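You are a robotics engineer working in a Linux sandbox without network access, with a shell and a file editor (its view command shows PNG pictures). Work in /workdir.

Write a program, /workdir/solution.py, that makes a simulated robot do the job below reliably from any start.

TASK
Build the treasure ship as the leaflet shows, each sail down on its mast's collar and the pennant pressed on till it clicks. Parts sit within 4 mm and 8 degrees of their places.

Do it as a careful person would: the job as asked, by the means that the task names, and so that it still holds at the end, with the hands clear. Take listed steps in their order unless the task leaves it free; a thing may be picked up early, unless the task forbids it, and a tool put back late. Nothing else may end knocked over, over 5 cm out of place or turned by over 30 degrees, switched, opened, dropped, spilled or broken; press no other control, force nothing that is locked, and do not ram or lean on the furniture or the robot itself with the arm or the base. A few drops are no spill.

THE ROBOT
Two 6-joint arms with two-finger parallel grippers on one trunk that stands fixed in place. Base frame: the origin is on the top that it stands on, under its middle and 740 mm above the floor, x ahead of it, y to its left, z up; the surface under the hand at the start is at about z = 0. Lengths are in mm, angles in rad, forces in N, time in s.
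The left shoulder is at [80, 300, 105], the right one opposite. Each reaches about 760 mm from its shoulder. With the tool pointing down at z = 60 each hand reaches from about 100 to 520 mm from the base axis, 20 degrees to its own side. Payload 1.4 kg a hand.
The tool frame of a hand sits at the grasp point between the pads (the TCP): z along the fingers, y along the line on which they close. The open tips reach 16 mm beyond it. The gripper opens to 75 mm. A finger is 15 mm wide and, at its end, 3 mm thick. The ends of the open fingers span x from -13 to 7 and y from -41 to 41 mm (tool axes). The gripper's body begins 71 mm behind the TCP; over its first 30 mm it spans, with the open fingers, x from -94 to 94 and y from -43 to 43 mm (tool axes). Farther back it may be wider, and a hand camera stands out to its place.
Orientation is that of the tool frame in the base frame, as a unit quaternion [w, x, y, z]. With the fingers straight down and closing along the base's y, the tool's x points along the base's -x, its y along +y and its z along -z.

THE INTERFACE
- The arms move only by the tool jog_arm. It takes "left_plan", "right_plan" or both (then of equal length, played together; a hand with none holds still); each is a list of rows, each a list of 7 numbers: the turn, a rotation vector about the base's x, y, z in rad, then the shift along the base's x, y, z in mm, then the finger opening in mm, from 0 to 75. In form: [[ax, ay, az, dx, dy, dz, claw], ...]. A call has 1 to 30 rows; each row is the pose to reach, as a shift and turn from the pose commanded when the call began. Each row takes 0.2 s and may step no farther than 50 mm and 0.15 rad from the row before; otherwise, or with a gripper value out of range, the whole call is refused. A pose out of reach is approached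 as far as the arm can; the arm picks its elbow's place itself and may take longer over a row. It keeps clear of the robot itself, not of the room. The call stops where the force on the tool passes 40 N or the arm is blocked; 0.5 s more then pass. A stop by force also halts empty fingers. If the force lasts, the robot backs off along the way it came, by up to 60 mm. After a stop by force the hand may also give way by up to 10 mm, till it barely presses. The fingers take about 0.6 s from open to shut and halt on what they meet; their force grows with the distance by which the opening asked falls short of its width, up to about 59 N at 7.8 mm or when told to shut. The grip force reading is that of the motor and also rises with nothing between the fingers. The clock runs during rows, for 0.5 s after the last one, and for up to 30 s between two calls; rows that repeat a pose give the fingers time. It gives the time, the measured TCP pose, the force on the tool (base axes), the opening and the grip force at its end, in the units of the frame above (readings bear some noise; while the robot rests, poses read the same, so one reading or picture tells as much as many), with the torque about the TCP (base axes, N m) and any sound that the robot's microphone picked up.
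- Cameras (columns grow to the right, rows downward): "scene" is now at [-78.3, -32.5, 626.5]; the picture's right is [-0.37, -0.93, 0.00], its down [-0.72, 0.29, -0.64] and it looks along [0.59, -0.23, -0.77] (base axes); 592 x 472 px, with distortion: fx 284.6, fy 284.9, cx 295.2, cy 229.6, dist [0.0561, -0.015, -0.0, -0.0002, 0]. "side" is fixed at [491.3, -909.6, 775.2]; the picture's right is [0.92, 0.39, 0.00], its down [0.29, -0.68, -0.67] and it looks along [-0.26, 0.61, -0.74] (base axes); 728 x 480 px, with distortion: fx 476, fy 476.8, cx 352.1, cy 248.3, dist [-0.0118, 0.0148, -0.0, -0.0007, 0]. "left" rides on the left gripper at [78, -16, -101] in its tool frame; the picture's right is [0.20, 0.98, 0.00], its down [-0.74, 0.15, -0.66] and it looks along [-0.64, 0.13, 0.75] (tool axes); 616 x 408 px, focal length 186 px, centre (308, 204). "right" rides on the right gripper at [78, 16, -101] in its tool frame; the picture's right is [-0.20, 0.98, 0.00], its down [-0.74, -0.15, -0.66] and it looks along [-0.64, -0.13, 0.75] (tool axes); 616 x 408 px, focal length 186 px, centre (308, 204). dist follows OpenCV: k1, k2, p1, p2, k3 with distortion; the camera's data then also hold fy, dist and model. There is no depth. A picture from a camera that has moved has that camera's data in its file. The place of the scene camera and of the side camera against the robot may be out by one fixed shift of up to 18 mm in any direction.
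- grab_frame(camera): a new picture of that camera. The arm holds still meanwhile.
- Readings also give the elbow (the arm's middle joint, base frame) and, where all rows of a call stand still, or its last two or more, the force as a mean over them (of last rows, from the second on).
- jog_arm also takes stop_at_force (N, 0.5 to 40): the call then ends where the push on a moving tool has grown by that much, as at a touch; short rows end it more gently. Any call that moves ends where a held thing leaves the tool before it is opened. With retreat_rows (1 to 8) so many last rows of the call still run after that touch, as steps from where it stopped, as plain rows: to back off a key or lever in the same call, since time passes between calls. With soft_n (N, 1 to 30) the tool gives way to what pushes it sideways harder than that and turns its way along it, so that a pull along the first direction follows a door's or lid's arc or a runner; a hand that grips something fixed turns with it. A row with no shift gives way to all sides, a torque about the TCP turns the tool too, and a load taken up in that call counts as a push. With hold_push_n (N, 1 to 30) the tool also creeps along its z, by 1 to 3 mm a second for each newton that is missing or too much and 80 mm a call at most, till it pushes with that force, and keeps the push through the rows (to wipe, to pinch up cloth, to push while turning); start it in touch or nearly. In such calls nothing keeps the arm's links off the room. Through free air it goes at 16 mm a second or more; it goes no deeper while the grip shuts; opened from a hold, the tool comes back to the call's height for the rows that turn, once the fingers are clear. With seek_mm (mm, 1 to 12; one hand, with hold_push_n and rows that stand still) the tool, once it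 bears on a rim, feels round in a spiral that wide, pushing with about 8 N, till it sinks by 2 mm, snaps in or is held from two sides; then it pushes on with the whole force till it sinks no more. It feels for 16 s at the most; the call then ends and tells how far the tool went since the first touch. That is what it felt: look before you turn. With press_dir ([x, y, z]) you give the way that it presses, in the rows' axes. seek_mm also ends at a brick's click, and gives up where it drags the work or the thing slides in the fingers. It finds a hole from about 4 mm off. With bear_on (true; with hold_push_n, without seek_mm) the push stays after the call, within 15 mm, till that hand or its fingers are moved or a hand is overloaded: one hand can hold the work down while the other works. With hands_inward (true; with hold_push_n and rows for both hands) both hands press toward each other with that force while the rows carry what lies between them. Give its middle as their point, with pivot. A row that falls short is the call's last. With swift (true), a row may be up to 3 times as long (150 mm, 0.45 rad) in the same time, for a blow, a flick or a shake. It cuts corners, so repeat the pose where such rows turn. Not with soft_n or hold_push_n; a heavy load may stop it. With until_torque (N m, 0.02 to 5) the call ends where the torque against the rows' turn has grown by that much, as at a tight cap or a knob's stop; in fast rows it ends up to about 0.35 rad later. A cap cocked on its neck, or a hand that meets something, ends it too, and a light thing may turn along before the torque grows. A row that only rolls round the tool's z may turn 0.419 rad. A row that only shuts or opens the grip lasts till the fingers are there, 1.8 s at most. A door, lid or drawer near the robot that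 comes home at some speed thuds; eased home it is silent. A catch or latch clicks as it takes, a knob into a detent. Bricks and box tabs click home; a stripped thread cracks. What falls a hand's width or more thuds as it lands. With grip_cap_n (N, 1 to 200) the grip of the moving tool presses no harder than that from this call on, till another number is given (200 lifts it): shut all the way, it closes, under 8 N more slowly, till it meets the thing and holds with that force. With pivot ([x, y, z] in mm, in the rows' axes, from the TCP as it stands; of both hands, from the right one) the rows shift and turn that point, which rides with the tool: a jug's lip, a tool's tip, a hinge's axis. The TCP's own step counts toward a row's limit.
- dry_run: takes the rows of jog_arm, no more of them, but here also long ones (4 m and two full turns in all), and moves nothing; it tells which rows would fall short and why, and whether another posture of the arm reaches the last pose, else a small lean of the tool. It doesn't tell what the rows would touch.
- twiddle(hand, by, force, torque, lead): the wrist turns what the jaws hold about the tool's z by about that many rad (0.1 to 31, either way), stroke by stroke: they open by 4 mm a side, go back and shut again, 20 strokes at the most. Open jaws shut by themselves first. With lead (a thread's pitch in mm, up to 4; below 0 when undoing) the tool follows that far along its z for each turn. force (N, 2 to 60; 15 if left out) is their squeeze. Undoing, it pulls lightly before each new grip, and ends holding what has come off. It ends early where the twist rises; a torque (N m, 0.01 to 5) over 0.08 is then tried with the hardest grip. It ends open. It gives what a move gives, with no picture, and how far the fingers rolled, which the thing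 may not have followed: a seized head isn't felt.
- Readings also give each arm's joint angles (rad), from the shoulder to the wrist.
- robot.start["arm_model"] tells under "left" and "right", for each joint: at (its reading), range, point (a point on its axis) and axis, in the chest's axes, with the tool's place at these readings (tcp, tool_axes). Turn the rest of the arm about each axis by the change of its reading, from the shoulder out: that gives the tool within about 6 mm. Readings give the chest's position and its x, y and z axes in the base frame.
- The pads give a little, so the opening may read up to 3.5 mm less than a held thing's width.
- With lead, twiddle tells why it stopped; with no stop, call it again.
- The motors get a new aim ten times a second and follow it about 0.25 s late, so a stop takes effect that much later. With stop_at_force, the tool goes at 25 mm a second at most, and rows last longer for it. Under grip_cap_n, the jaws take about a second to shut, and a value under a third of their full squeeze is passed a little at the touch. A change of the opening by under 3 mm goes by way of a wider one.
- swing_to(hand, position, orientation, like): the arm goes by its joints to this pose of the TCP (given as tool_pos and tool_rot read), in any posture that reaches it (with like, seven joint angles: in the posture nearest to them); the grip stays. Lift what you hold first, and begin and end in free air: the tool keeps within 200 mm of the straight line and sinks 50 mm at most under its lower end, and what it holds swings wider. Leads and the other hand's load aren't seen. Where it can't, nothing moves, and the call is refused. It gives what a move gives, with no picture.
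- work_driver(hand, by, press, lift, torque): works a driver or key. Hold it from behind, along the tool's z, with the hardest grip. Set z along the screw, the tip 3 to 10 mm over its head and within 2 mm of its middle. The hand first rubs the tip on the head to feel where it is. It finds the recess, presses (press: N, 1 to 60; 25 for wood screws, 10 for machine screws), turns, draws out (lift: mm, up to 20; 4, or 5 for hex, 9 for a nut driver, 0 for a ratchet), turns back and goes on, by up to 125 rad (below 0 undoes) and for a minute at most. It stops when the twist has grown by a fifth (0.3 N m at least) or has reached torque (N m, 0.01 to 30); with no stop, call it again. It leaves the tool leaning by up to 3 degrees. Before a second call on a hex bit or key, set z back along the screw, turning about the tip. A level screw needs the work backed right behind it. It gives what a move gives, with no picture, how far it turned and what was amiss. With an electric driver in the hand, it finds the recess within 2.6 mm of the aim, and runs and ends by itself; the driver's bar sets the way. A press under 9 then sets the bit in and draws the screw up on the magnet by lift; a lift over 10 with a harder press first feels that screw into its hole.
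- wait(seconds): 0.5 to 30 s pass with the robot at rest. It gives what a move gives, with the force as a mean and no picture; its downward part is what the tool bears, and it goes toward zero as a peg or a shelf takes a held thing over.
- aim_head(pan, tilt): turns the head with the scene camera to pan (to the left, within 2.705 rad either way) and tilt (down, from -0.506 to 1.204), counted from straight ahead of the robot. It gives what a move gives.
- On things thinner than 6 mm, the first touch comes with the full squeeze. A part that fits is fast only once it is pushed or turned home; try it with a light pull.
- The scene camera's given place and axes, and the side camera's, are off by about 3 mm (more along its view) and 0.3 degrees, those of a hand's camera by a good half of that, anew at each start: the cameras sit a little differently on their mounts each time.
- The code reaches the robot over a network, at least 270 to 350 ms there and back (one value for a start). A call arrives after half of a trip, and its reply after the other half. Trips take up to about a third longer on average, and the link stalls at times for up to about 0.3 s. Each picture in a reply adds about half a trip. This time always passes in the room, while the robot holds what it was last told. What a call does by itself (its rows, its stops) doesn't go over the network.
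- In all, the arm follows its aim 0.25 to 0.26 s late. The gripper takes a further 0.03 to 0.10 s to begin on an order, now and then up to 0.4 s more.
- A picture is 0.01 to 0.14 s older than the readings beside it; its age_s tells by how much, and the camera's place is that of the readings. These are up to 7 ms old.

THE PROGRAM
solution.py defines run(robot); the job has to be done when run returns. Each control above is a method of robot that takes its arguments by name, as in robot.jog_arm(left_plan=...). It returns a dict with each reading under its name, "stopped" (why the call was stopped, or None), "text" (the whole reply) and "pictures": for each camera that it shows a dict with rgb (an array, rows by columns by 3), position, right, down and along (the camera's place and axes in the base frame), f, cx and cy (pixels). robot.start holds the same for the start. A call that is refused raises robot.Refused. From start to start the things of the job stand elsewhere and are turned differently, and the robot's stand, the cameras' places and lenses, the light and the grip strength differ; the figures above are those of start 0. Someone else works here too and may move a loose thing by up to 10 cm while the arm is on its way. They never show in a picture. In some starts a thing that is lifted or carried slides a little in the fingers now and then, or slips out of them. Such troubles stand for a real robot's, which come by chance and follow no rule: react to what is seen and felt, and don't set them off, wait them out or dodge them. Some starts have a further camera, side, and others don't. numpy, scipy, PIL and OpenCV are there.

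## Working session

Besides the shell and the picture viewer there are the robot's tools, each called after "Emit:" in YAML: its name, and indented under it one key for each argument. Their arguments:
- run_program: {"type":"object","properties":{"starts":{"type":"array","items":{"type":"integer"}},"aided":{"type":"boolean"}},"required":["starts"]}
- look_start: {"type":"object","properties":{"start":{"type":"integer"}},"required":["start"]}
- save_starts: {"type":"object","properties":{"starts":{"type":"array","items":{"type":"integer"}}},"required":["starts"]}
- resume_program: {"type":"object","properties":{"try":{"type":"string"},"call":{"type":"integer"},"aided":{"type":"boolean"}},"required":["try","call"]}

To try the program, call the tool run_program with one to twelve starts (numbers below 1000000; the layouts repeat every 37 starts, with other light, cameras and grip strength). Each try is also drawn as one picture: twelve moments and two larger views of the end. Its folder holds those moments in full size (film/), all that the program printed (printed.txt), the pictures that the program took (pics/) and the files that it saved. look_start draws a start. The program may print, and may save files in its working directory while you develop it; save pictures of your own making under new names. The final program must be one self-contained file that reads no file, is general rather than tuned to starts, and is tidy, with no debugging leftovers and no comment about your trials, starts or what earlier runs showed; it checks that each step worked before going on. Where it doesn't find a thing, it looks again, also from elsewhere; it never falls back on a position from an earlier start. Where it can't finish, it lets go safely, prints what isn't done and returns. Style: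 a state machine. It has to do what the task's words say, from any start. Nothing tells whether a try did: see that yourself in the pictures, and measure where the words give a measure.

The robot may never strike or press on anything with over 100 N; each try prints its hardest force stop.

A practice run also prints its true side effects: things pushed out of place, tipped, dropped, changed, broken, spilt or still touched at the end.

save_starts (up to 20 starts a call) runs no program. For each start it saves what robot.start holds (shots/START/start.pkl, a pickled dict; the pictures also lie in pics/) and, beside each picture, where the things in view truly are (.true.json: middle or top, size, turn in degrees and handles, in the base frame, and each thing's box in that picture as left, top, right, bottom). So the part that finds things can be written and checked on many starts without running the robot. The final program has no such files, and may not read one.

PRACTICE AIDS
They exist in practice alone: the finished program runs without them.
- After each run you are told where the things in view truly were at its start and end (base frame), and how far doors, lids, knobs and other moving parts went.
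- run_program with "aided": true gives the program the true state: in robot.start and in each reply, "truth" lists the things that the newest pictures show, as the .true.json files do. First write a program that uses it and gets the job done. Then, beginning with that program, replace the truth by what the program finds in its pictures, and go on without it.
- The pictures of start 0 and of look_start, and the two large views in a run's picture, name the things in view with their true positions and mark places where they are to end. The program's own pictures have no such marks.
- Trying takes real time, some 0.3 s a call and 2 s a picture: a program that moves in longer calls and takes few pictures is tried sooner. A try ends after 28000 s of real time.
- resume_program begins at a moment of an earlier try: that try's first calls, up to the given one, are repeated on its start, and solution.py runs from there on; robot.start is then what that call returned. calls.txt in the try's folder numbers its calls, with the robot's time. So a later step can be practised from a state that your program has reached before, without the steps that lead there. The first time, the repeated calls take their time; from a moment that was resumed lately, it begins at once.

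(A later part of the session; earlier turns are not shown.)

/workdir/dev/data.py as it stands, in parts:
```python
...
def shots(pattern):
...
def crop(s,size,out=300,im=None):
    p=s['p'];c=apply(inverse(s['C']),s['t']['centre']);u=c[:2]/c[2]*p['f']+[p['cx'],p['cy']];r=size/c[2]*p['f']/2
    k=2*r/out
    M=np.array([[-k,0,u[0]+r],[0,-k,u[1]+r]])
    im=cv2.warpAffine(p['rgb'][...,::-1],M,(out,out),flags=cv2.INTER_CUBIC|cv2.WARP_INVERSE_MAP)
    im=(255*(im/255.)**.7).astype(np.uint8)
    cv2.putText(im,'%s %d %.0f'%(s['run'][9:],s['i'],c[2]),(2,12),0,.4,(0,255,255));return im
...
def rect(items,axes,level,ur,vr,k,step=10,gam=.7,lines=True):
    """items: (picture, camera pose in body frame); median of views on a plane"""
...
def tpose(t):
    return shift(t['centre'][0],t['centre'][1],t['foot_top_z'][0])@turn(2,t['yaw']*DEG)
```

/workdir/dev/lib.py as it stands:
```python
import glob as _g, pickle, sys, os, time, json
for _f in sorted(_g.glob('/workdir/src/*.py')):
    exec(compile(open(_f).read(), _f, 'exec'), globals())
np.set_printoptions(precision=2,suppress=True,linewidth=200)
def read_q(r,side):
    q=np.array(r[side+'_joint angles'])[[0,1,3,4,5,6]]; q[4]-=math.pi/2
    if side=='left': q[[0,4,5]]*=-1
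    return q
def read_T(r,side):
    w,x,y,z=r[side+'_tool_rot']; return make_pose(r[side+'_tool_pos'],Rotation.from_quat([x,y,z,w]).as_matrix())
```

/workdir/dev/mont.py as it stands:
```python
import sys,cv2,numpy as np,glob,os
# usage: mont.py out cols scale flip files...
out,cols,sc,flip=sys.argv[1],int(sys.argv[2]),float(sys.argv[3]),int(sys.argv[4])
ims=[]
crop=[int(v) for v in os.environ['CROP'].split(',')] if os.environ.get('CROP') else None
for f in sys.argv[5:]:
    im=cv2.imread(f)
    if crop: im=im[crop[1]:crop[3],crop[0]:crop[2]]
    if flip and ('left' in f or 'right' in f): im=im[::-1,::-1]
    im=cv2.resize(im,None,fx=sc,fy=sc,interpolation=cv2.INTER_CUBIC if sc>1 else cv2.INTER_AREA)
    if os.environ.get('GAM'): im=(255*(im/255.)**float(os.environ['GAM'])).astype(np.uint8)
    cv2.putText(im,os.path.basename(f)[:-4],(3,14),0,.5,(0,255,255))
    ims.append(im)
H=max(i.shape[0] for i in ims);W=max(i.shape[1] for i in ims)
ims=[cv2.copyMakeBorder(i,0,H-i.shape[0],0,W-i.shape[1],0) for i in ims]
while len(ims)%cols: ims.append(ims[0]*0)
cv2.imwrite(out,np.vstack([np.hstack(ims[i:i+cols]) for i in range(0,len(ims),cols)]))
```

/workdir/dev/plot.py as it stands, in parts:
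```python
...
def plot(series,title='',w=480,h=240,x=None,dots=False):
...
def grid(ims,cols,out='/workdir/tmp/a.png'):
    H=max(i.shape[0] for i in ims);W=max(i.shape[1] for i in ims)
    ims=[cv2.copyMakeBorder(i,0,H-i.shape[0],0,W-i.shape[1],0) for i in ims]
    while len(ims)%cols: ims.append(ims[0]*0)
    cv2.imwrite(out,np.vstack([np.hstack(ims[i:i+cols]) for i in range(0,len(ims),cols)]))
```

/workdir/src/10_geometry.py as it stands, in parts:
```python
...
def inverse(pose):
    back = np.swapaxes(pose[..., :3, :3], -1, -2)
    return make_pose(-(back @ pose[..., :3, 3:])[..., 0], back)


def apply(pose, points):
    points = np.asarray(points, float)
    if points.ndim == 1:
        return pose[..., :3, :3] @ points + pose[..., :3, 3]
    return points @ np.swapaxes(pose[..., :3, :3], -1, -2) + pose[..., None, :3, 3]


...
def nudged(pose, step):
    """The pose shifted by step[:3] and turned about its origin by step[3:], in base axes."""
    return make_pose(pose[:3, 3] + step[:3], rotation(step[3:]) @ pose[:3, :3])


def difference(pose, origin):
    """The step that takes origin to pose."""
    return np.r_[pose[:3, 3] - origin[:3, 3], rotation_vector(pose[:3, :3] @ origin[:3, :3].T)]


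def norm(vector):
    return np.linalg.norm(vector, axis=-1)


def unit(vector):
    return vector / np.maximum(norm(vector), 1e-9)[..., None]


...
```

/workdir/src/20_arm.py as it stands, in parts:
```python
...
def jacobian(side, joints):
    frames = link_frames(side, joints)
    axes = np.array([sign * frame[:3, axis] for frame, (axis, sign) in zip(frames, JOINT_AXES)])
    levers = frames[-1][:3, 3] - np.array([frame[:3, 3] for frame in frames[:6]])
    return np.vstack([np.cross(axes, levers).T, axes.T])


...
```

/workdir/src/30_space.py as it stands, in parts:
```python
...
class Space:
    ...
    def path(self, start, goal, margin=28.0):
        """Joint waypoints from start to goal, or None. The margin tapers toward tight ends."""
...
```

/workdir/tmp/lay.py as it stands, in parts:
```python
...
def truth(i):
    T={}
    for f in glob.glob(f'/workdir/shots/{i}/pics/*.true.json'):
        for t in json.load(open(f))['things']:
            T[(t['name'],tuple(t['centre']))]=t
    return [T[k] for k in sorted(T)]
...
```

View /workdir/tmp/a.png

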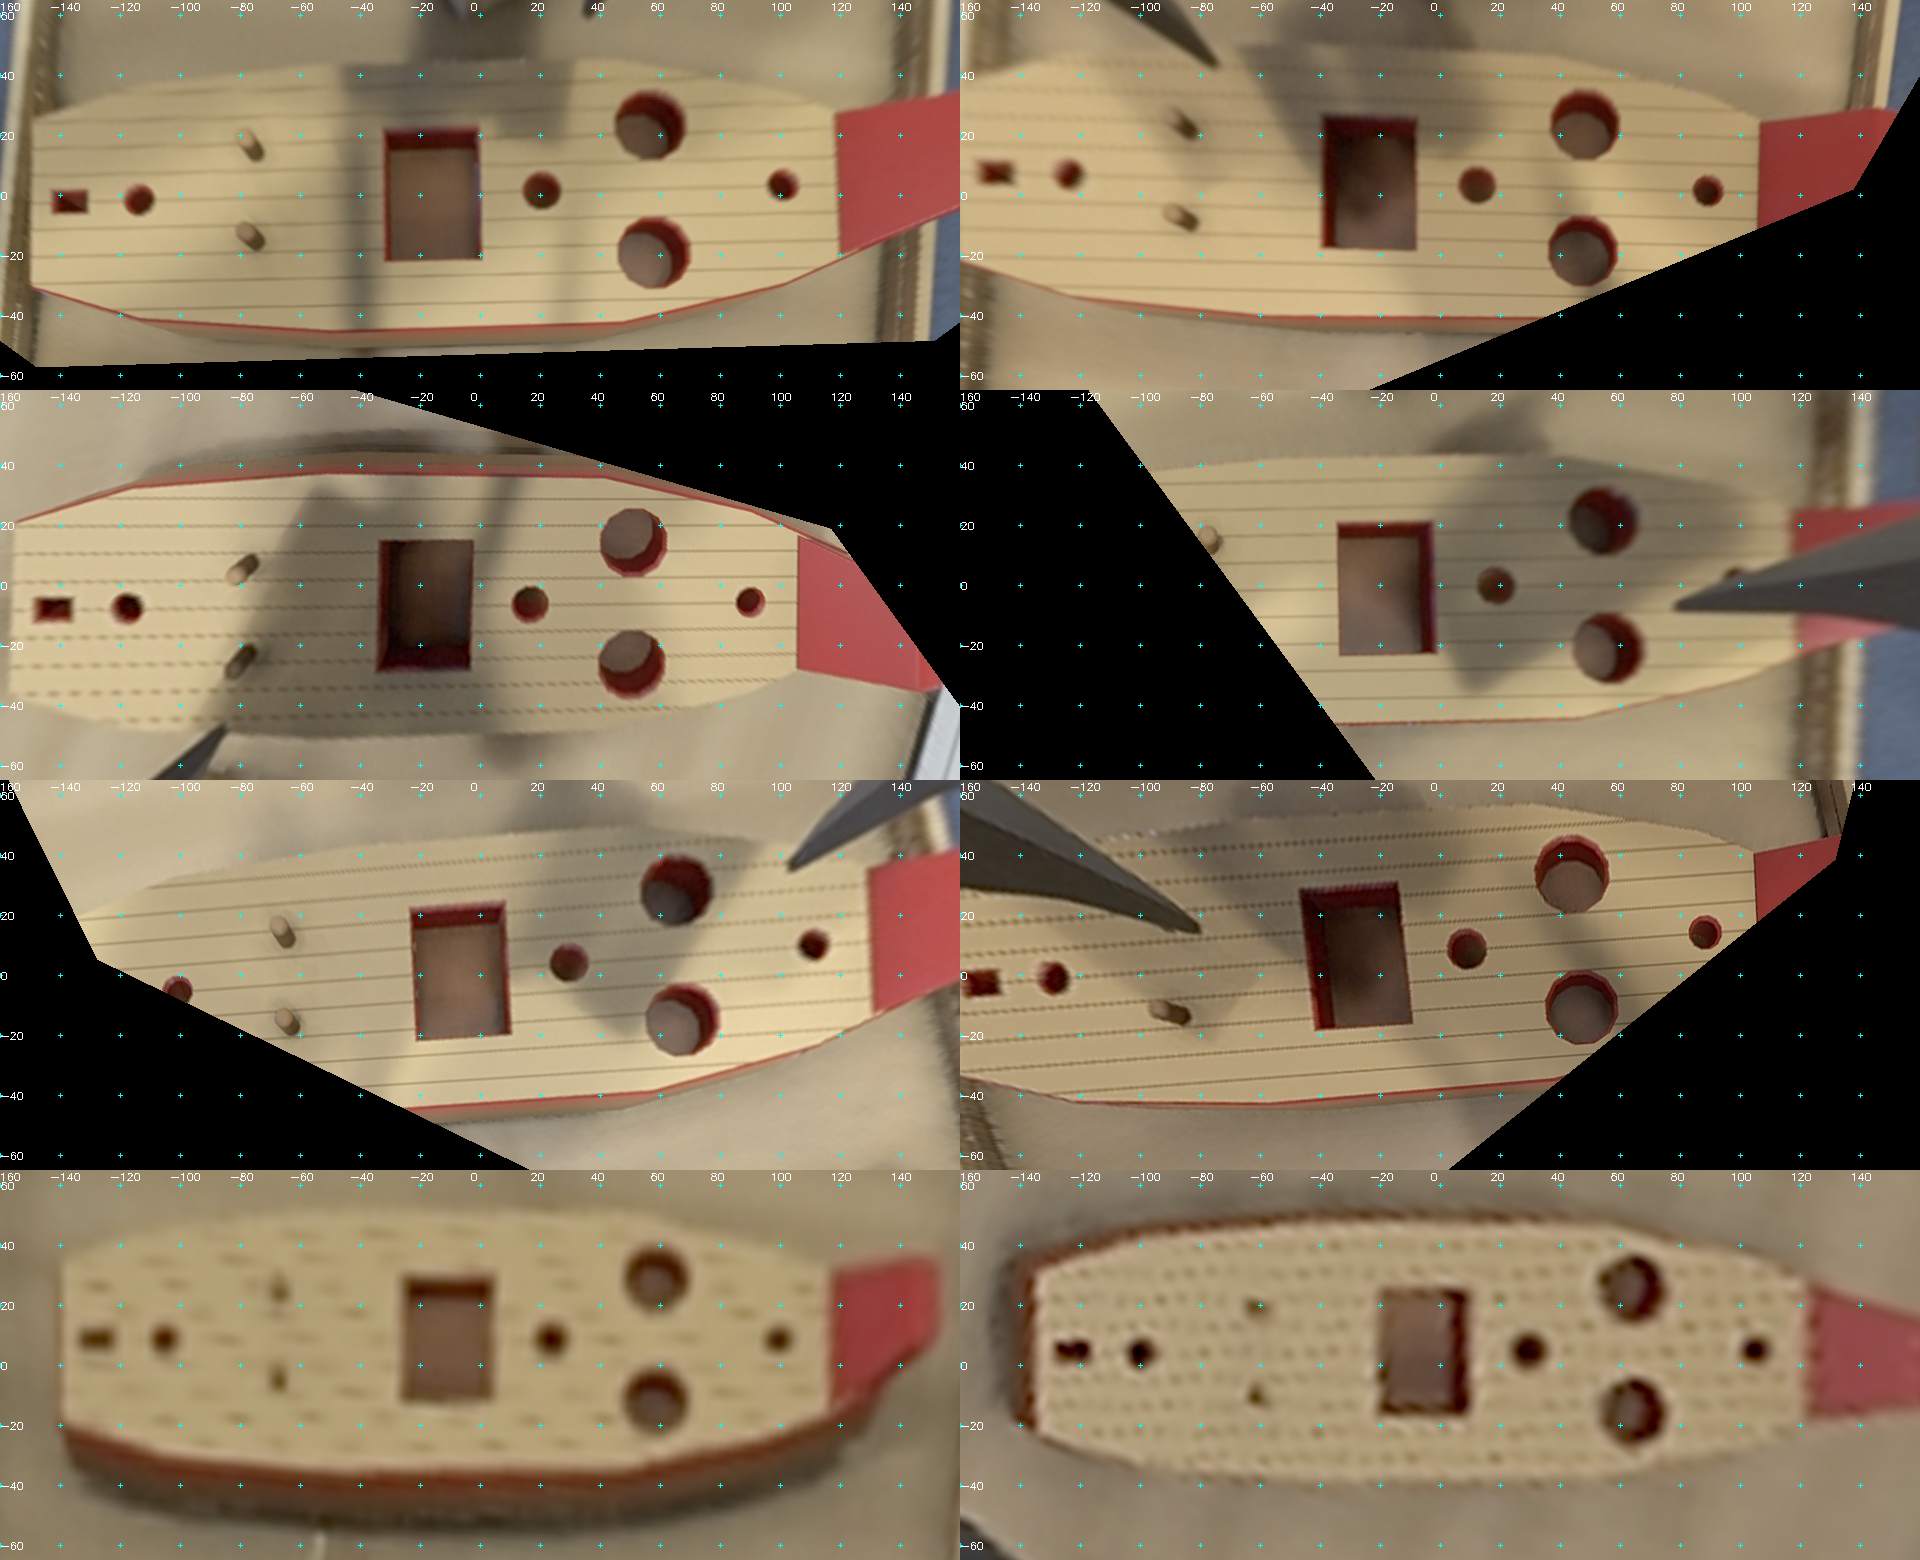

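```bash
cd /workdir; cat > src/40_shapes.py <<'E'
# --------------------------------------------------------------------------
# Shapes: convex solids and painted lines, sampled along their edges.
# --------------------------------------------------------------------------

PAINTS = {"any": (1, 1, 1), "deck": (170, 140, 90), "red": (120, 30, 25), "wood": (125, 85, 50), "brown": (80, 48, 32),
          "yellow": (165, 135, 15), "green": (22, 90, 55), "blue": (25, 55, 115), "white": (160, 157, 135),
          "canvas": (125, 110, 75), "dark": (35, 33, 32), "felt": (40, 52, 78)}
PAINT = {name: i for i, name in enumerate(PAINTS)}
OUTLINE, CREASE, BORDER, DARK_INSIDE, DARK_LINE = range(5)
Solid = namedtuple("Solid", "bottom top side_paint top_paint bevel")
Mark = namedtuple("Mark", "points normals kind paint")


def rectangle(length, width, x=0.0, y=0.0):
    return np.array([(1, -1), (1, 1), (-1, 1), (-1, -1)]) * (length / 2, width / 2) + (x, y)


def circle(diameter, x=0.0, y=0.0, corners=20):
    angles = np.arange(corners) * 2 * math.pi / corners
    return np.c_[np.cos(angles), np.sin(angles)] * diameter / 2 + (x, y)


def level(outline, z):
    return np.insert(np.asarray(outline, float), 2, z, axis=1)


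def upright(outline, y):
    return np.insert(np.asarray(outline, float), 1, y, axis=1)


def prism(outline, low, high, paint, top=None, top_paint=None, bevel=0.0):
    return Solid(level(outline, low), level(outline if top is None else top, high), paint, top_paint or paint, bevel)


def plate(outline, front, back, paint, bevel=0.0):
    return Solid(upright(outline, front), upright(outline, back), paint, paint, bevel)


def loop(points, normals, kind, paint):
    """A closed painted line; a dark patch lies to its left as seen against the normal."""
    normals = np.broadcast_to(normals, points.shape)
    return Mark(np.vstack([points, points[:1]]), np.vstack([normals, normals[:1]]), kind, paint)


def faces_of(solid):
    """Corners, outward normal and paint of each side, then of the bottom and of the top."""
    count = len(solid.bottom)
    middle = (solid.bottom + solid.top).mean(0) / 2
    sides = [np.array([solid.bottom[i], solid.bottom[(i + 1) % count], solid.top[(i + 1) % count], solid.top[i]])
             for i in range(count)]
    faces = []
    for i, corners in enumerate(sides + [solid.bottom, solid.top]):
        normal = unit(np.cross(corners, np.roll(corners, -1, 0)).sum(0))
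        normal *= np.sign(normal @ (corners.mean(0) - middle))
        faces.append((corners, normal, PAINT[solid.top_paint if i > count else solid.side_paint]))
    return faces


def along(a, b, pitch):
    """Points spread over a segment, its direction, and the length that each point stands for."""
    length = norm(b - a)
    count = max(1, int(length / pitch + 0.437))
    return a + (b - a) * (np.arange(count)[:, None] + 0.5) / count, unit(b - a), length / count


class Shape:
    def __init__(self, solids, marks=(), pitch=1.5):
        self.solids = solids
        self.faces = [faces_of(solid) for solid in solids]
        planes = [np.array([np.r_[n, (c @ n).max()] for c, n, _ in faces]) for faces in self.faces]
        self.planes, self.starts = np.vstack(planes), np.cumsum([0] + [len(p) for p in planes[:-1]])
        self.corners = np.vstack([np.vstack([s.bottom, s.top]) for s in solids])
        self.low, self.high = self.corners.min(0), self.corners.max(0)
        self.middle, self.radius = (self.low + self.high) / 2, norm(self.high - self.low) / 2
        rows = [row for i in range(len(solids)) for row in self.solid_edges(i, pitch)]
        for mark in marks:
            for i in range(len(mark.points) - 1):
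                points, direction, length = along(mark.points[i], mark.points[i + 1], pitch)
                normal = unit(np.broadcast_to(mark.normals, mark.points.shape)[i:i + 2].sum(0))
                rows += [(p, direction, (normal, normal), (PAINT[mark.paint],) * 2, mark.kind, 0.0, length) for p in points]
        (self.points, self.directions, self.normals, self.paints, self.kinds, self.bevels,
         self.lengths) = (np.array(column) for column in zip(*rows))
        self.skin, self.skin_normals, self.skin_paints = self.surface()

    def inside(self, points):
        """For each point and solid, whether it lies within."""
        return np.maximum.reduceat(points @ self.planes[:, :3].T - self.planes[:, 3], self.starts, axis=1) < 0

    def solid_edges(self, index, pitch):
        solid, faces = self.solids[index], self.faces[index]
        count = len(solid.bottom)
        foreign = np.array([s.side_paint != solid.side_paint for s in self.solids])
        for i in range(count):
            j = (i + 1) % count
            for a, b, pair in ((solid.bottom[i], solid.bottom[j], (i, count)), (solid.top[i], solid.top[j], (i, count + 1)),
                               (solid.bottom[j], solid.top[j], (i, j))):
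                points, direction, length = along(a, b, pitch)
                normals, paints = [faces[k][1] for k in pair], [faces[k][2] for k in pair]
                kind = BORDER if paints[0] != paints[1] else CREASE if normals[0] @ normals[1] < 0.72 else OUTLINE
                covers = [self.inside(points + 0.3 * unit(faces[k][0].mean(0) - points) + 0.1 * faces[k][1]) for k in pair]
                for point, *cover in zip(points, *covers):
                    bare = [k for k in (0, 1) if not cover[k].any()]
                    if len(bare) == 2:
                        yield point, direction, normals, paints, kind, solid.bevel, length
                    elif bare and (cover[1 - bare[0]] & foreign)[:index].any():
                        yield point, direction, [normals[bare[0]]] * 2, [paints[bare[0]]] * 2, BORDER, 0.0, length

    def surface(self, count=260):
        """Points spread over the outside, with their normals and paints."""
        triangles = [(c[[0, i, i + 1]], n, p) for faces in self.faces for c, n, p in faces for i in range(1, len(c) - 1)]
        corners, normals, paints = (np.array(column) for column in zip(*triangles))
        area = norm(np.cross(corners[:, 1] - corners[:, 0], corners[:, 2] - corners[:, 0]))
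        chance = np.random.default_rng(0)
        pick = chance.choice(len(area), count, p=area / area.sum())
        points = (chance.dirichlet((1, 1, 1), count)[..., None] * corners[pick]).sum(1)
        bare = ~self.inside(points + 0.2 * normals[pick]).any(1)
        return points[bare], normals[pick][bare], paints[pick][bare]

    def hides(self, points, eye, grown):
        """Whether the shape, grown by so many mm, stands between the eye and each point."""
        normals = self.planes[:, :3]
        height = points @ normals.T - self.planes[:, 3] - grown
        climb = (eye - points) @ normals.T
        crossing = -height / np.where(np.abs(climb) < 1e-9, 1e-9, climb)
        enter = np.maximum.reduceat(np.where(climb < -1e-9, crossing, 0.0), self.starts, axis=1)
        leave = np.minimum.reduceat(np.where(climb < -1e-9, 1.0, crossing), self.starts, axis=1)
        return (enter < leave).any(1)

    def edges_seen_from(self, eye):
        """Index, place, kind, paint and the way to that paint, for the edge points that an eye sees."""
        sight = unit(eye - self.points)
        facing = (self.normals * sight[:, None]).sum(-1)
        outline = (facing[:, 0] > 0) != (facing[:, 1] > 0)
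        index = np.flatnonzero(outline | ((facing.min(1) > 0.12) & (self.kinds != OUTLINE)))
        index = index[~self.hides(self.points[index] + sight[index], eye, -0.15)]
        sight, outline, normals, direction = sight[index], outline[index], self.normals[index], self.directions[index]
        rows, front = np.arange(len(index)), facing[index].argmax(1)
        ridge, across = normals.sum(1), unit(np.cross(direction, sight))
        outward = np.where(outline[:, None], ridge, normals[rows, 1 - front] - normals[rows, front])
        across *= np.where((across * outward).sum(1) < -1e-9, -1, 1)[:, None]
        core = self.points[index] - self.bevels[index, None] * ridge / (1.001 + normals.prod(1).sum(1))[:, None]
        points = core + self.bevels[index, None] * np.where(outline[:, None], across, unit(ridge))
        kinds = np.where(outline, OUTLINE, self.kinds[index])
        return index, points, kinds, self.paints[index, front], np.where((kinds == DARK_INSIDE)[:, None], across, -across)
E
cat > src/50_sight.py <<'E'
# --------------------------------------------------------------------------
# Sight: fitting the edges of shapes to pictures.
# --------------------------------------------------------------------------

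EDGE_WEIGHTS = np.array([1.0, 0.3, 0.8, 1.2, 0.6])


def spread(across, up, tilt, spin):
    """The covariance of a pose from its deviations in mm and degrees."""
    return np.diag(np.array([across, across, up, tilt * DEG, tilt * DEG, spin * DEG]) ** 2)


def hue_of(rgb):
    """Two log ratios of the colour channels, which shading leaves alone."""
    logs = np.log(np.asarray(rgb, np.float32) + 8)
    return np.stack([logs[..., 0] - logs[..., 1], logs[..., 1] - logs[..., 2]], -1)


PAINT_HUES = hue_of(list(PAINTS.values()))


def likeness(rgb, paints):
    """How well colours agree with paints, from 0 to 1."""
    off = (hue_of(rgb) - PAINT_HUES[paints]) / ((0.13, 0.2) + 0.3 * np.abs(PAINT_HUES[paints]))
    return np.where(paints == PAINT["any"], 1.0, np.exp(-0.5 * (off ** 2).sum(-1)))


class Node:
    """A pose that is known only so well, in the base frame or riding on another node."""

    def __init__(self, pose, covariance, parent=None, shape=None):
        self.local, self.covariance, self.parent, self.shape = pose, covariance, parent, shape

    @property
    def pose(self):
        return self.local if self.parent is None else self.parent.pose @ self.local

    def chain(self):
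        return [self] + (self.parent.chain() if self.parent else [])


class View:
    """A picture without distortion, and the node of the camera that took it."""

    def __init__(self, picture, node):
        self.node, self.focal = node, picture["f"]
        self.centre = np.array([picture["cx"], picture["cy"]]) - 0.5
        rgb = np.asarray(picture["rgb"], np.float32)
        self.size = np.array(rgb.shape[1::-1])
        self.clear = np.ones(rgb.shape[:2], np.float32)
        if "dist" in picture:
            ideal = np.array([[self.focal, 0, self.centre[0]], [0, self.focal, self.centre[1]], [0, 0, 1]])
            lens = ideal.copy()
            lens[1, 1] = picture["fy"]
            maps = cv2.initUndistortRectifyMap(lens, np.array(picture["dist"], float), None, ideal, tuple(self.size), cv2.CV_32F)
            rgb = cv2.remap(rgb, *maps, cv2.INTER_CUBIC, borderMode=cv2.BORDER_REPLICATE).clip(0, 255)
            self.clear = cv2.remap(self.clear, *maps, cv2.INTER_NEAREST)
        self.rgb = cv2.GaussianBlur(rgb, (0, 0), 0.55)

    def project(self, points):
        """Pixels and depths of points in the base frame."""
        local = apply(inverse(self.node.pose), points)
        return local[..., :2] / np.maximum(local[..., 2:], 1.0) * self.focal + self.centre, local[..., 2]

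    def rays(self, pixels):
        return np.insert((pixels - self.centre) / self.focal, 2, 1.0, axis=-1) @ self.node.pose[:3, :3].T

    def sample(self, pixels, image=None):
        flat = pixels.reshape(len(pixels), -1, 2).astype(np.float32)
        image = self.rgb if image is None else image
        found = cv2.remap(image, flat, None, cv2.INTER_LINEAR, borderMode=cv2.BORDER_REPLICATE)
        return found.reshape(pixels.shape[:-1] + image.shape[2:])

    def shows(self, points, screens=()):
        """Which points lie in the picture and behind none of the screening nodes."""
        pixels, depth = self.project(points)
        shown = (depth > 25) & (pixels > 3).all(1) & (pixels < self.size - 4).all(1)
        if shown.any():
            shown &= self.sample(pixels, self.clear) > 0.99
        for screen in screens:
            back = inverse(screen.pose)
            eye, local = apply(back, self.node.pose[:3, 3]), apply(back, points)
            close = shown & (norm(np.cross(unit(local - eye), screen.shape.middle - eye)) < screen.shape.radius + 2)
            if close.any():
                lifted = local[close] + 3 * unit(eye - local[close])
                shown[close] = ~screen.shape.hides(lifted, eye, 0.8)
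        return shown


class Sighting:
    """The edges of one thing in one view, and the picture's edges that lie near them."""

    STEP, PEAKS = 0.5, 7

    def __init__(self, view, thing, screens=()):
        self.view, self.thing = view, thing
        self.screens = [screen for screen in screens if screen is not thing]
        self.quality, self.count = 0.0, 0

    def lay_out(self, nodes):
        """Project the edges and work out how each moves across itself with the nodes."""
        view, shape, pose = self.view, self.thing.shape, self.thing.pose
        camera = view.node.pose
        index, points, kinds, paints, inward = shape.edges_seen_from(apply(inverse(pose), camera[:3, 3]))
        points = apply(pose, points)
        pixels, depth = view.project(points)
        tangents = (view.project(points + 0.01 * shape.directions[index] @ pose[:3, :3].T)[0] - pixels) * 100
        covered = np.cumsum(norm(tangents) * shape.lengths[index] * view.shows(points, self.screens))
        keep = np.flatnonzero(np.diff(covered // max(1.7, covered.max(initial=0) / 420), prepend=0))
        self.count = len(keep)
        self.index, self.kinds, self.paints = index[keep], kinds[keep], paints[keep]
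        self.points, self.pixels, self.tangents = points[keep], pixels[keep], unit(tangents[keep])
        normals = self.tangents[:, ::-1] * (1, -1)
        paint_side = view.project(self.points + 0.1 * inward[keep] @ pose[:3, :3].T)[0] - self.pixels
        self.normals = normals * np.where((normals * paint_side).sum(1) < 0, -1, 1)[:, None]
        slope = np.c_[self.normals * view.focal, -(self.normals * (self.pixels - view.centre)).sum(1)]
        self.slope = slope / depth[keep, None] @ camera[:3, :3].T
        self.jacobian = np.zeros((self.count, 6 * len(nodes)))
        for sign, chain in ((1, self.thing.chain()), (-1, view.node.chain())):
            for node in chain:
                axes = node.parent.pose[:3, :3] if node.parent else np.eye(3)
                moment = np.cross(self.points - node.pose[:3, 3], self.slope)
                at = 6 * nodes.index(node)
                self.jacobian[:, at:at + 6] += sign * np.c_[self.slope @ axes, moment @ axes]
        self.weights = EDGE_WEIGHTS[self.kinds]
        self.worth = 1 / (1 + self.weights.sum() / 45)
        return self.count >= 8

    def search(self, reach):
        """Find the strongest edges of the picture within so many pixels across each edge point."""
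        steps = np.arange(-reach - 2, reach + 2.01, self.STEP)
        line = self.pixels[:, None] + steps[:, None] * self.normals[:, None]
        profile = sum(self.view.sample(line + k * self.tangents[:, None]) for k in (-1.0, 0.0, 1.0)) / 3
        grey = profile.mean(-1)
        change = profile[:, 5:-3] - profile[:, 3:-5]
        rise = change.mean(-1)
        response = np.sqrt(rise ** 2 + 2.5 * change.var(-1))
        response = np.where((self.kinds == DARK_INSIDE)[:, None], rise, response)
        valley = (grey[:, 1:-7] + grey[:, 7:-1]) / 2 - grey[:, 4:-4] - 0.3 * np.abs(grey[:, 1:-7] - grey[:, 7:-1])
        response = np.where((self.kinds == DARK_LINE)[:, None], valley, response)
        before, peak, after = response[:, :-2], response[:, 1:-1], response[:, 2:]
        contrast = np.maximum(peak, 0) / (1.6 + 0.035 * grey[:, 5:-5])
        colour = likeness(profile[:, 8:-2], self.paints[:, None])
        strength = contrast ** 2 / (1 + contrast ** 2) * (0.25 + 0.75 * np.sqrt(colour)) * ((peak > before) & (peak >= after))
        offsets = steps[5:-5] + self.STEP * np.clip((after - before) / np.maximum(4 * peak - 2 * before - 2 * after, 1e-6), -1, 1)
        best = np.argsort(-strength, axis=1)[:, :self.PEAKS]
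        self.strengths, self.offsets = np.take_along_axis(strength, best, 1), np.take_along_axis(offsets, best, 1)

    def match(self, moved, blur):
        """For edges moved by so many pixels: their support, where they are drawn to, and how firmly."""
        pull = self.strengths * np.exp(-0.5 * ((self.offsets - moved[..., None]) / blur) ** 2)
        total = pull.sum(-1) + 1e-9
        return pull.max(-1), (pull * self.offsets).sum(-1) / total, self.weights * total / (total + 0.25)

    def equations(self, step, blur):
        """Its share of the normal equations at each of several steps of the nodes."""
        _, aim, firmness = self.match(step @ self.jacobian.T, blur)
        weighted = self.jacobian.T * (firmness * self.worth / (0.45 * blur) ** 2)[..., None, :]
        return weighted @ self.jacobian, (weighted @ aim[..., None])[..., 0]

    def support(self, step, blur=0.8):
        return self.match(step @ self.jacobian.T, blur)[0] @ self.weights / self.weights.sum()


class Fit:
    """Moves things and cameras, each within its own doubt, till the edges agree with the pictures."""

    def __init__(self, sightings):
        self.sightings, self.locked = sightings, []
        self.nodes = list(dict.fromkeys(n for s in sightings for n in s.thing.chain() + s.view.node.chain()))
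        self.believed = [node.local for node in self.nodes]
        self.prior = np.zeros((6 * len(self.nodes),) * 2)
        for i, node in enumerate(self.nodes):
            self.prior[6 * i:6 * i + 6, 6 * i:6 * i + 6] = np.linalg.inv(node.covariance)
        self.information = self.prior

    def move(self, step):
        for node, part in zip(self.nodes, step.reshape(-1, 6)):
            node.local = nudged(node.local, part)

    def run(self, least=0.45):
        """Lock on to each sighting in turn; one whose edges find too little support is left out."""
        for sighting in self.sightings:
            before = [node.local for node in self.nodes]
            if self.acquire(sighting, least):
                self.locked.append(sighting)
                self.polish()
            else:
                for node, pose in zip(self.nodes, before):
                    node.local = pose
        self.polish()
        return self

    def acquire(self, sighting, least):
        covariance = np.linalg.inv(self.information)
        taken = np.zeros(len(covariance))
        chance = np.random.default_rng(0)
        for wide in (True, False):
            if not sighting.lay_out(self.nodes):
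                return False
            doubt = math.sqrt(((sighting.jacobian @ covariance) * sighting.jacobian).sum(1).mean())
            doubt = float(np.clip(doubt, 0.5, 12 if wide else 1.2))
            sighting.search(math.ceil(2.8 * doubt + 1.5))
            steps = np.zeros((1, len(taken)))
            blur = max(1.0, 0.3 * doubt)
            if wide:
                draws = chance.normal(size=(int(60 + 50 * doubt), len(taken))) @ np.linalg.cholesky(covariance).T
                steps = np.vstack([steps, draws[np.argsort(-sighting.support(draws, blur))[:14]]])
            for blur in np.geomspace(1.3 * blur, 0.8, 9 if wide else 4):
                matrix, vector = sighting.equations(steps, blur)
                steps = np.linalg.solve(matrix + self.information, (vector - self.information @ taken)[..., None])[..., 0]
            support = sighting.support(steps)
            surprise = (((steps + taken) @ self.information) * (steps + taken)).sum(1)
            best = np.argmax(support - 0.004 * surprise)
            sighting.quality = support[best]
            self.move(steps[best])
            taken += steps[best]
        return sighting.quality >= least

    def polish(self):
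        self.locked = [sighting for sighting in self.locked if sighting.lay_out(self.nodes)]
        for sighting in self.locked:
            sighting.search(3)
        taken = np.concatenate([difference(node.local, pose) for node, pose in zip(self.nodes, self.believed)])
        step = np.zeros_like(taken)
        for blur in (0.9, 0.8, 0.7, 0.7):
            shares = [sighting.equations(step, blur) for sighting in self.locked]
            self.information = self.prior + sum(share[0] for share in shares)
            step = np.linalg.solve(self.information, sum(share[1] for share in shares) - self.prior @ taken)
        for sighting in self.locked:
            sighting.quality = sighting.support(step)
        self.move(step)

    def covariance(self, node):
        at = 6 * self.nodes.index(node)
        return np.linalg.inv(self.information)[at:at + 6, at:at + 6]

    def saw(self, thing):
        return any(sighting.thing is thing for sighting in self.locked)
E
cat > dev/models.py <<'E'
from data import *
def hull(p):
    half=[(-141,p['w0']),(p['x1'],p['w1']),(p['x2'],43),(p['x3'],p['w3']),(p['x4'],p['w4']),(p['x5'],p['w5'])]
    out=np.array([(x,-y) for x,y in half]+half[::-1]);D=p['D']
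    low=out*(p['sx'],p['sy'])+(p['ox'],0)
    S=[prism(low,0,p['zb'],'brown',top=out),prism(out,p['zb'],D,'red',top_paint='deck')]
    S.append(Solid(level([(p['xb'],-p['wb']),(p['x5'],-p['w5']),(p['x5'],p['w5']),(p['xb'],p['wb'])],D),level([(p['xt'],-p['wt']),(141,-p['wt2']),(141,p['wt2']),(p['xt'],p['wt'])],58),'red','red',0))
    for s in(1,-1): S.append(prism(circle(p['dp'],p['xp'],s*p['yp'],12),D,D+p['hp'],'any'))
    H=[rectangle(p['sl'],p['sw'],p['xs']),circle(p['dm'],p['xm']),rectangle(p['cl'],p['cw'],p['xc']),circle(p['dM'],p['xM']),circle(p['db'],p['xbar'],p['ybar']),circle(p['db'],p['xbar'],-p['ybar']),circle(p['dm'],p['xf'])]
    return Shape(S,[loop(level(h,D),Z,DARK_INSIDE,'deck') for h in H],2.)
HULL=dict(w0=27,x1=-107,w1=38,x2=-46,x3=48,w3=42,x4=96,w4=29,x5=128,w5=17,D=40,sx=.92,sy=.8,ox=0,zb=30,xb=115,wb=22,xt=135,wt=14,wt2=13,dp=5,xp=-68,yp=15,hp=8,sl=11,sw=7,xs=-129,dm=9.5,xm=-106,cl=30,cw=42,xc=-12,dM=11.5,xM=23,db=22,xbar=57,ybar=20,xf=98)
def overlay(sg,k=2,pad=12,size=None,gam=.7):
    sgs=sg if isinstance(sg,list) else [sg];v=sgs[0].view
    for s in sgs:
        if s.lay_out(list(dict.fromkeys(s.thing.chain()+v.node.chain()))): s.search(3)
    sgs=[s for s in sgs if s.count>=8]
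    if not sgs: return np.zeros((50,50,3),np.uint8)
    P=np.vstack([s.pixels for s in sgs]);lo=P.min(0)-pad;hi=P.max(0)+pad
    if size: k=size/(hi-lo).max();c=(lo+hi)/2;lo=c-size/k/2;hi=c+size/k/2
    im=cv2.warpAffine(v.rgb[...,::-1],np.array([[-1/k,0,hi[0]],[0,-1/k,hi[1]]]),tuple(np.round((hi-lo)*k).astype(int)),flags=cv2.INTER_CUBIC|cv2.WARP_INVERSE_MAP)
    im=(255*(im.clip(0,255)/255)**gam).astype(np.uint8)
    for s in sgs:
        sup=s.match(np.zeros(s.count),.8)[0]
        for p,u in zip(s.pixels,sup): cv2.circle(im,tuple(np.round((hi-p)*k*16).astype(int)),12,(0,255,0) if u>.4 else (255,0,255),-1,cv2.LINE_AA,4)
    cv2.putText(im,' '.join('%.2f'%s.quality for s in sgs),(2,12),0,.4,(0,255,255))
    return im
def bundle(make,p,items,fixed=(),rounds=5,cam=None,least=.3,prior=3.,quiet=False):
    """items: (shot, body pose). Fits shape parameters with a free camera per shot."""
    p=dict(p);sh=make(p);SG=[]
    for s,T in items:
        SG.append(Sighting(View(s['p'],Node(s.get('C2',s['C']),cam if cam is not None else spread(6,6,2.5,2.5))),Node(T,spread(.01,.01,.01,.01),shape=sh)));SG[-1].shot=s
        if 'mask' in s: SG[-1].view.clear=s['mask']
    keys=[k for k in p if k not in fixed]
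    for it in range(rounds):
        sh=make(p);dP=[]
        for k in keys:
            for e in(1e-4,-1e-4):
                s2=make({**p,k:p[k]+e})
                if len(s2.points)==len(sh.points): break
            else: s2=sh;print('rigid',k)
            dP.append((s2,e))
        A=np.eye(len(keys))/prior**2;b=np.zeros(len(keys))
        for sg in SG:
            sg.thing.shape=sh
            if sg.quality<least+.2: sg.view.node.local=sg.shot.get('C2',sg.shot['C'])
            f=Fit([sg]);f.believed[1]=sg.shot.get('C2',sg.shot['C']);f.run(least)
            if not f.locked: continue
            sg.lay_out(f.nodes);sg.search(6);blur=max(.7,2.5*.6**it)
            _,aim,w=sg.match(np.zeros(sg.count),blur);w=w*sg.worth/(.45*blur)**2
            eye=apply(inverse(sg.thing.pose),sg.view.node.pose[:3,3]);sl=sg.slope@sg.thing.pose[:3,:3];i=sg.index
            loc=apply(inverse(sg.thing.pose),sg.points);db=(loc-sh.points[i])/np.maximum(sh.bevels[i],1e-6)[:,None]
            Jp=np.array([(sl*((s2.points[i]-sh.points[i])+db*(s2.bevels[i]-sh.bevels[i])[:,None])).sum(1)/e for s2,e in dP]).T.reshape(sg.count,-1)
            Jc=sg.jacobian;Hc=np.linalg.inv(f.prior+Jc.T*w@Jc);Hpc=Jp.T*w@Jc
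            tk=np.concatenate([difference(n.local,q) for n,q in zip(f.nodes,f.believed)])
            A+=Jp.T*w@Jp-Hpc@Hc@Hpc.T;b+=Jp.T*w@aim-Hpc@Hc@(Jc.T*w@aim-f.prior@tk)
        d=np.linalg.solve(A,b)
        for k,v in zip(keys,d): p[k]+=float(np.clip(v*1.3,-2,2))
        for k in keys:
            if k.startswith('bev'): p[k]=max(p[k],.02)
    sd=np.sqrt(np.diag(np.linalg.inv(A)))
    if not quiet:
        print(','.join('%s=%.2f'%(k,p[k]) for k in p));print('sd>.3:',[k for k,s in zip(keys,sd) if s>.3]);print(np.array([s.quality for s in SG]))
    for sg in SG: sg.thing.shape=make(p)
    return p,SG
E
cat > tmp/t.py <<'E'
import sys; sys.path.insert(0,'/workdir/dev')
from models import *
S=shots('010*')
H=[s for s in S if s['what']=='hull']
t=time.time()
p,SG=bundle(hull,HULL,[(s,tpose(s['t'])) for s in H],rounds=7)
print(time.time()-t)
pickle.dump((p,[sg.view.node.pose for sg in SG]),open('tmp/hull.pkl','wb'))
grid([overlay(sg,size=600) for sg in SG[1::7]],3)
E
python3 tmp/t.py
```

```text
w0=26.97,x1=-105.43,w1=37.87,x2=-44.40,x3=46.54,w3=41.79,x4=96.59,w4=30.66,x5=129.74,w5=16.67,D=37.15,sx=1.03,sy=0.81,ox=-3.36,zb=32.19,xb=115.49,wb=23.01,xt=132.18,wt=14.35,wt2=14.21,dp=5.97,xp=-68.59,yp=14.31,hp=7.27,sl=11.98,sw=7.93,xs=-128.70,dm=9.98,xm=-106.23,cl=30.78,cw=43.05,xc=-12.61,dM=12.12,xM=22.03,db=23.06,xbar=56.52,ybar=20.31,xf=97.08
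sd>.3: ['x1', 'x2', 'x3', 'x4', 'x5', 'w5', 'ox', 'xb', 'wt', 'wt2']
[0.79 0.77 0.75 0.77 0.76 0.78 0.74 0.82 0.8  0.74 0.75 0.77 0.75 0.67 0.77 0.75 0.83 0.78 0.83 0.83 0.84 0.83 0.81 0.82 0.82 0.85 0.86 0.78 0.79 0.78 0.78 0.75 0.72 0.78 0.79 0.9  0.87 0.82 0.79
 0.82 0.82 0.77]
30.420358419418335
```

View /workdir/tmp/a.png

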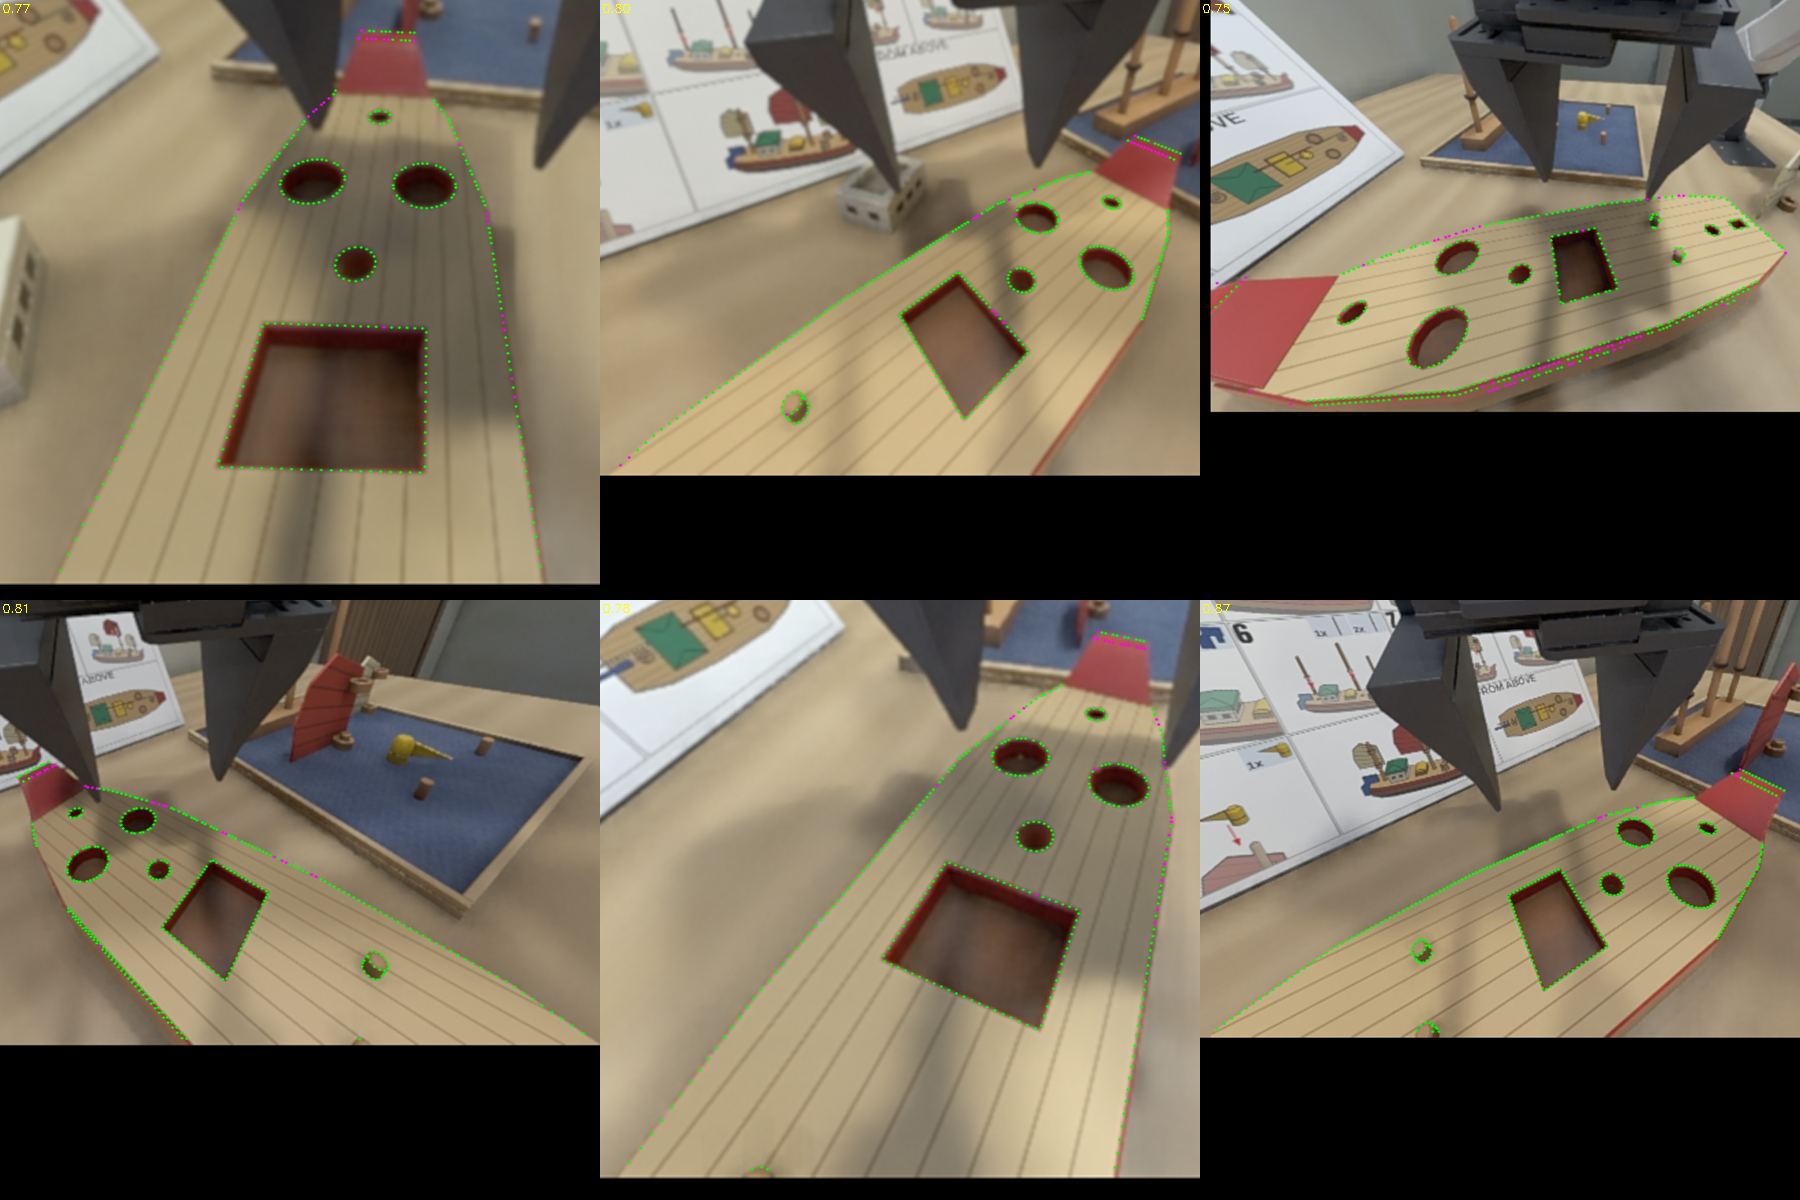

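```bash
cd /workdir
cat > tmp/t.py <<'E'
import sys; sys.path.insert(0,'/workdir/dev')
from models import *
S=shots('010*');p=pickle.load(open('tmp/hull.pkl','rb'))[0];sh=hull(p)
out=[];C2={}
for s in S:
    if s['cam']=='scene':continue
    T=tpose([t for t in s['truth'] if 'hull' in t['name']][0])
    sg=Sighting(View(s['p'],Node(s['C'],spread(6,6,2.5,2.5))),Node(T,spread(.01,.01,.01,.01),shape=sh))
    e=apply(inverse(T),s['C'][:3,3])
    if norm(e)>330 or s['what']=='fingers':continue
    f=Fit([sg]).run(.55)
    if f.locked and sg.count>200:
        C2[s['run'],s['i']]=sg.view.node.pose
        if abs(e[1])>1.2*e[2] : out.append((abs(e[1])/e[2],s,inverse(T)@sg.view.node.pose,e))
pickle.dump(C2,open('tmp/C2.pkl','wb'));print(len(C2))
out.sort(key=lambda o:-o[0])
for o in out: print(o[1]['run'],o[1]['i'],o[3])
ims=[rect([(s['p'],C)],(0,2),43*np.sign(e[1]),(-160,160),(-10,70),3,20) for _,s,C,e in out[:6]]
G={(s['run'][9:],s['i']):s for s in S}
def R(key,y,ur,vr,k): s=G[key];return rect([(s['p'],inverse(tpose(s['t']))@C2.get((s['run'],s['i']),s['C']))],(0,2),y,ur,vr,k)
grid(ims,2)
grid([R(('20',96),6.5,(-50,50),(-20,100),4),R(('4',88),6.5,(-50,50),(-20,100),4),R(('20',102),7.5,(-65,65),(-25,125),3.2),R(('20',104),7.5,(-65,65),(-25,125),3.2),R(('4',52),-3,(-40,40),(-10,70),5),R(('14',112),0,(-35,35),(-20,50),5.7),R(('20',109),0,(-35,35),(-20,50),5.7),R(('20',117),0,(-105,105),(-20,220),2)],4,'tmp/b.png')
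E
python3 tmp/t.py
```

```text
48
010_start20 43 [153.94 205.17  81.9 ]
010_start4 27 [-138.58 -161.34   80.9 ]
010_start4 40 [  91.51 -178.98   95.4 ]
010_start4 36 [ -47.6  -112.25   71.1 ]
```

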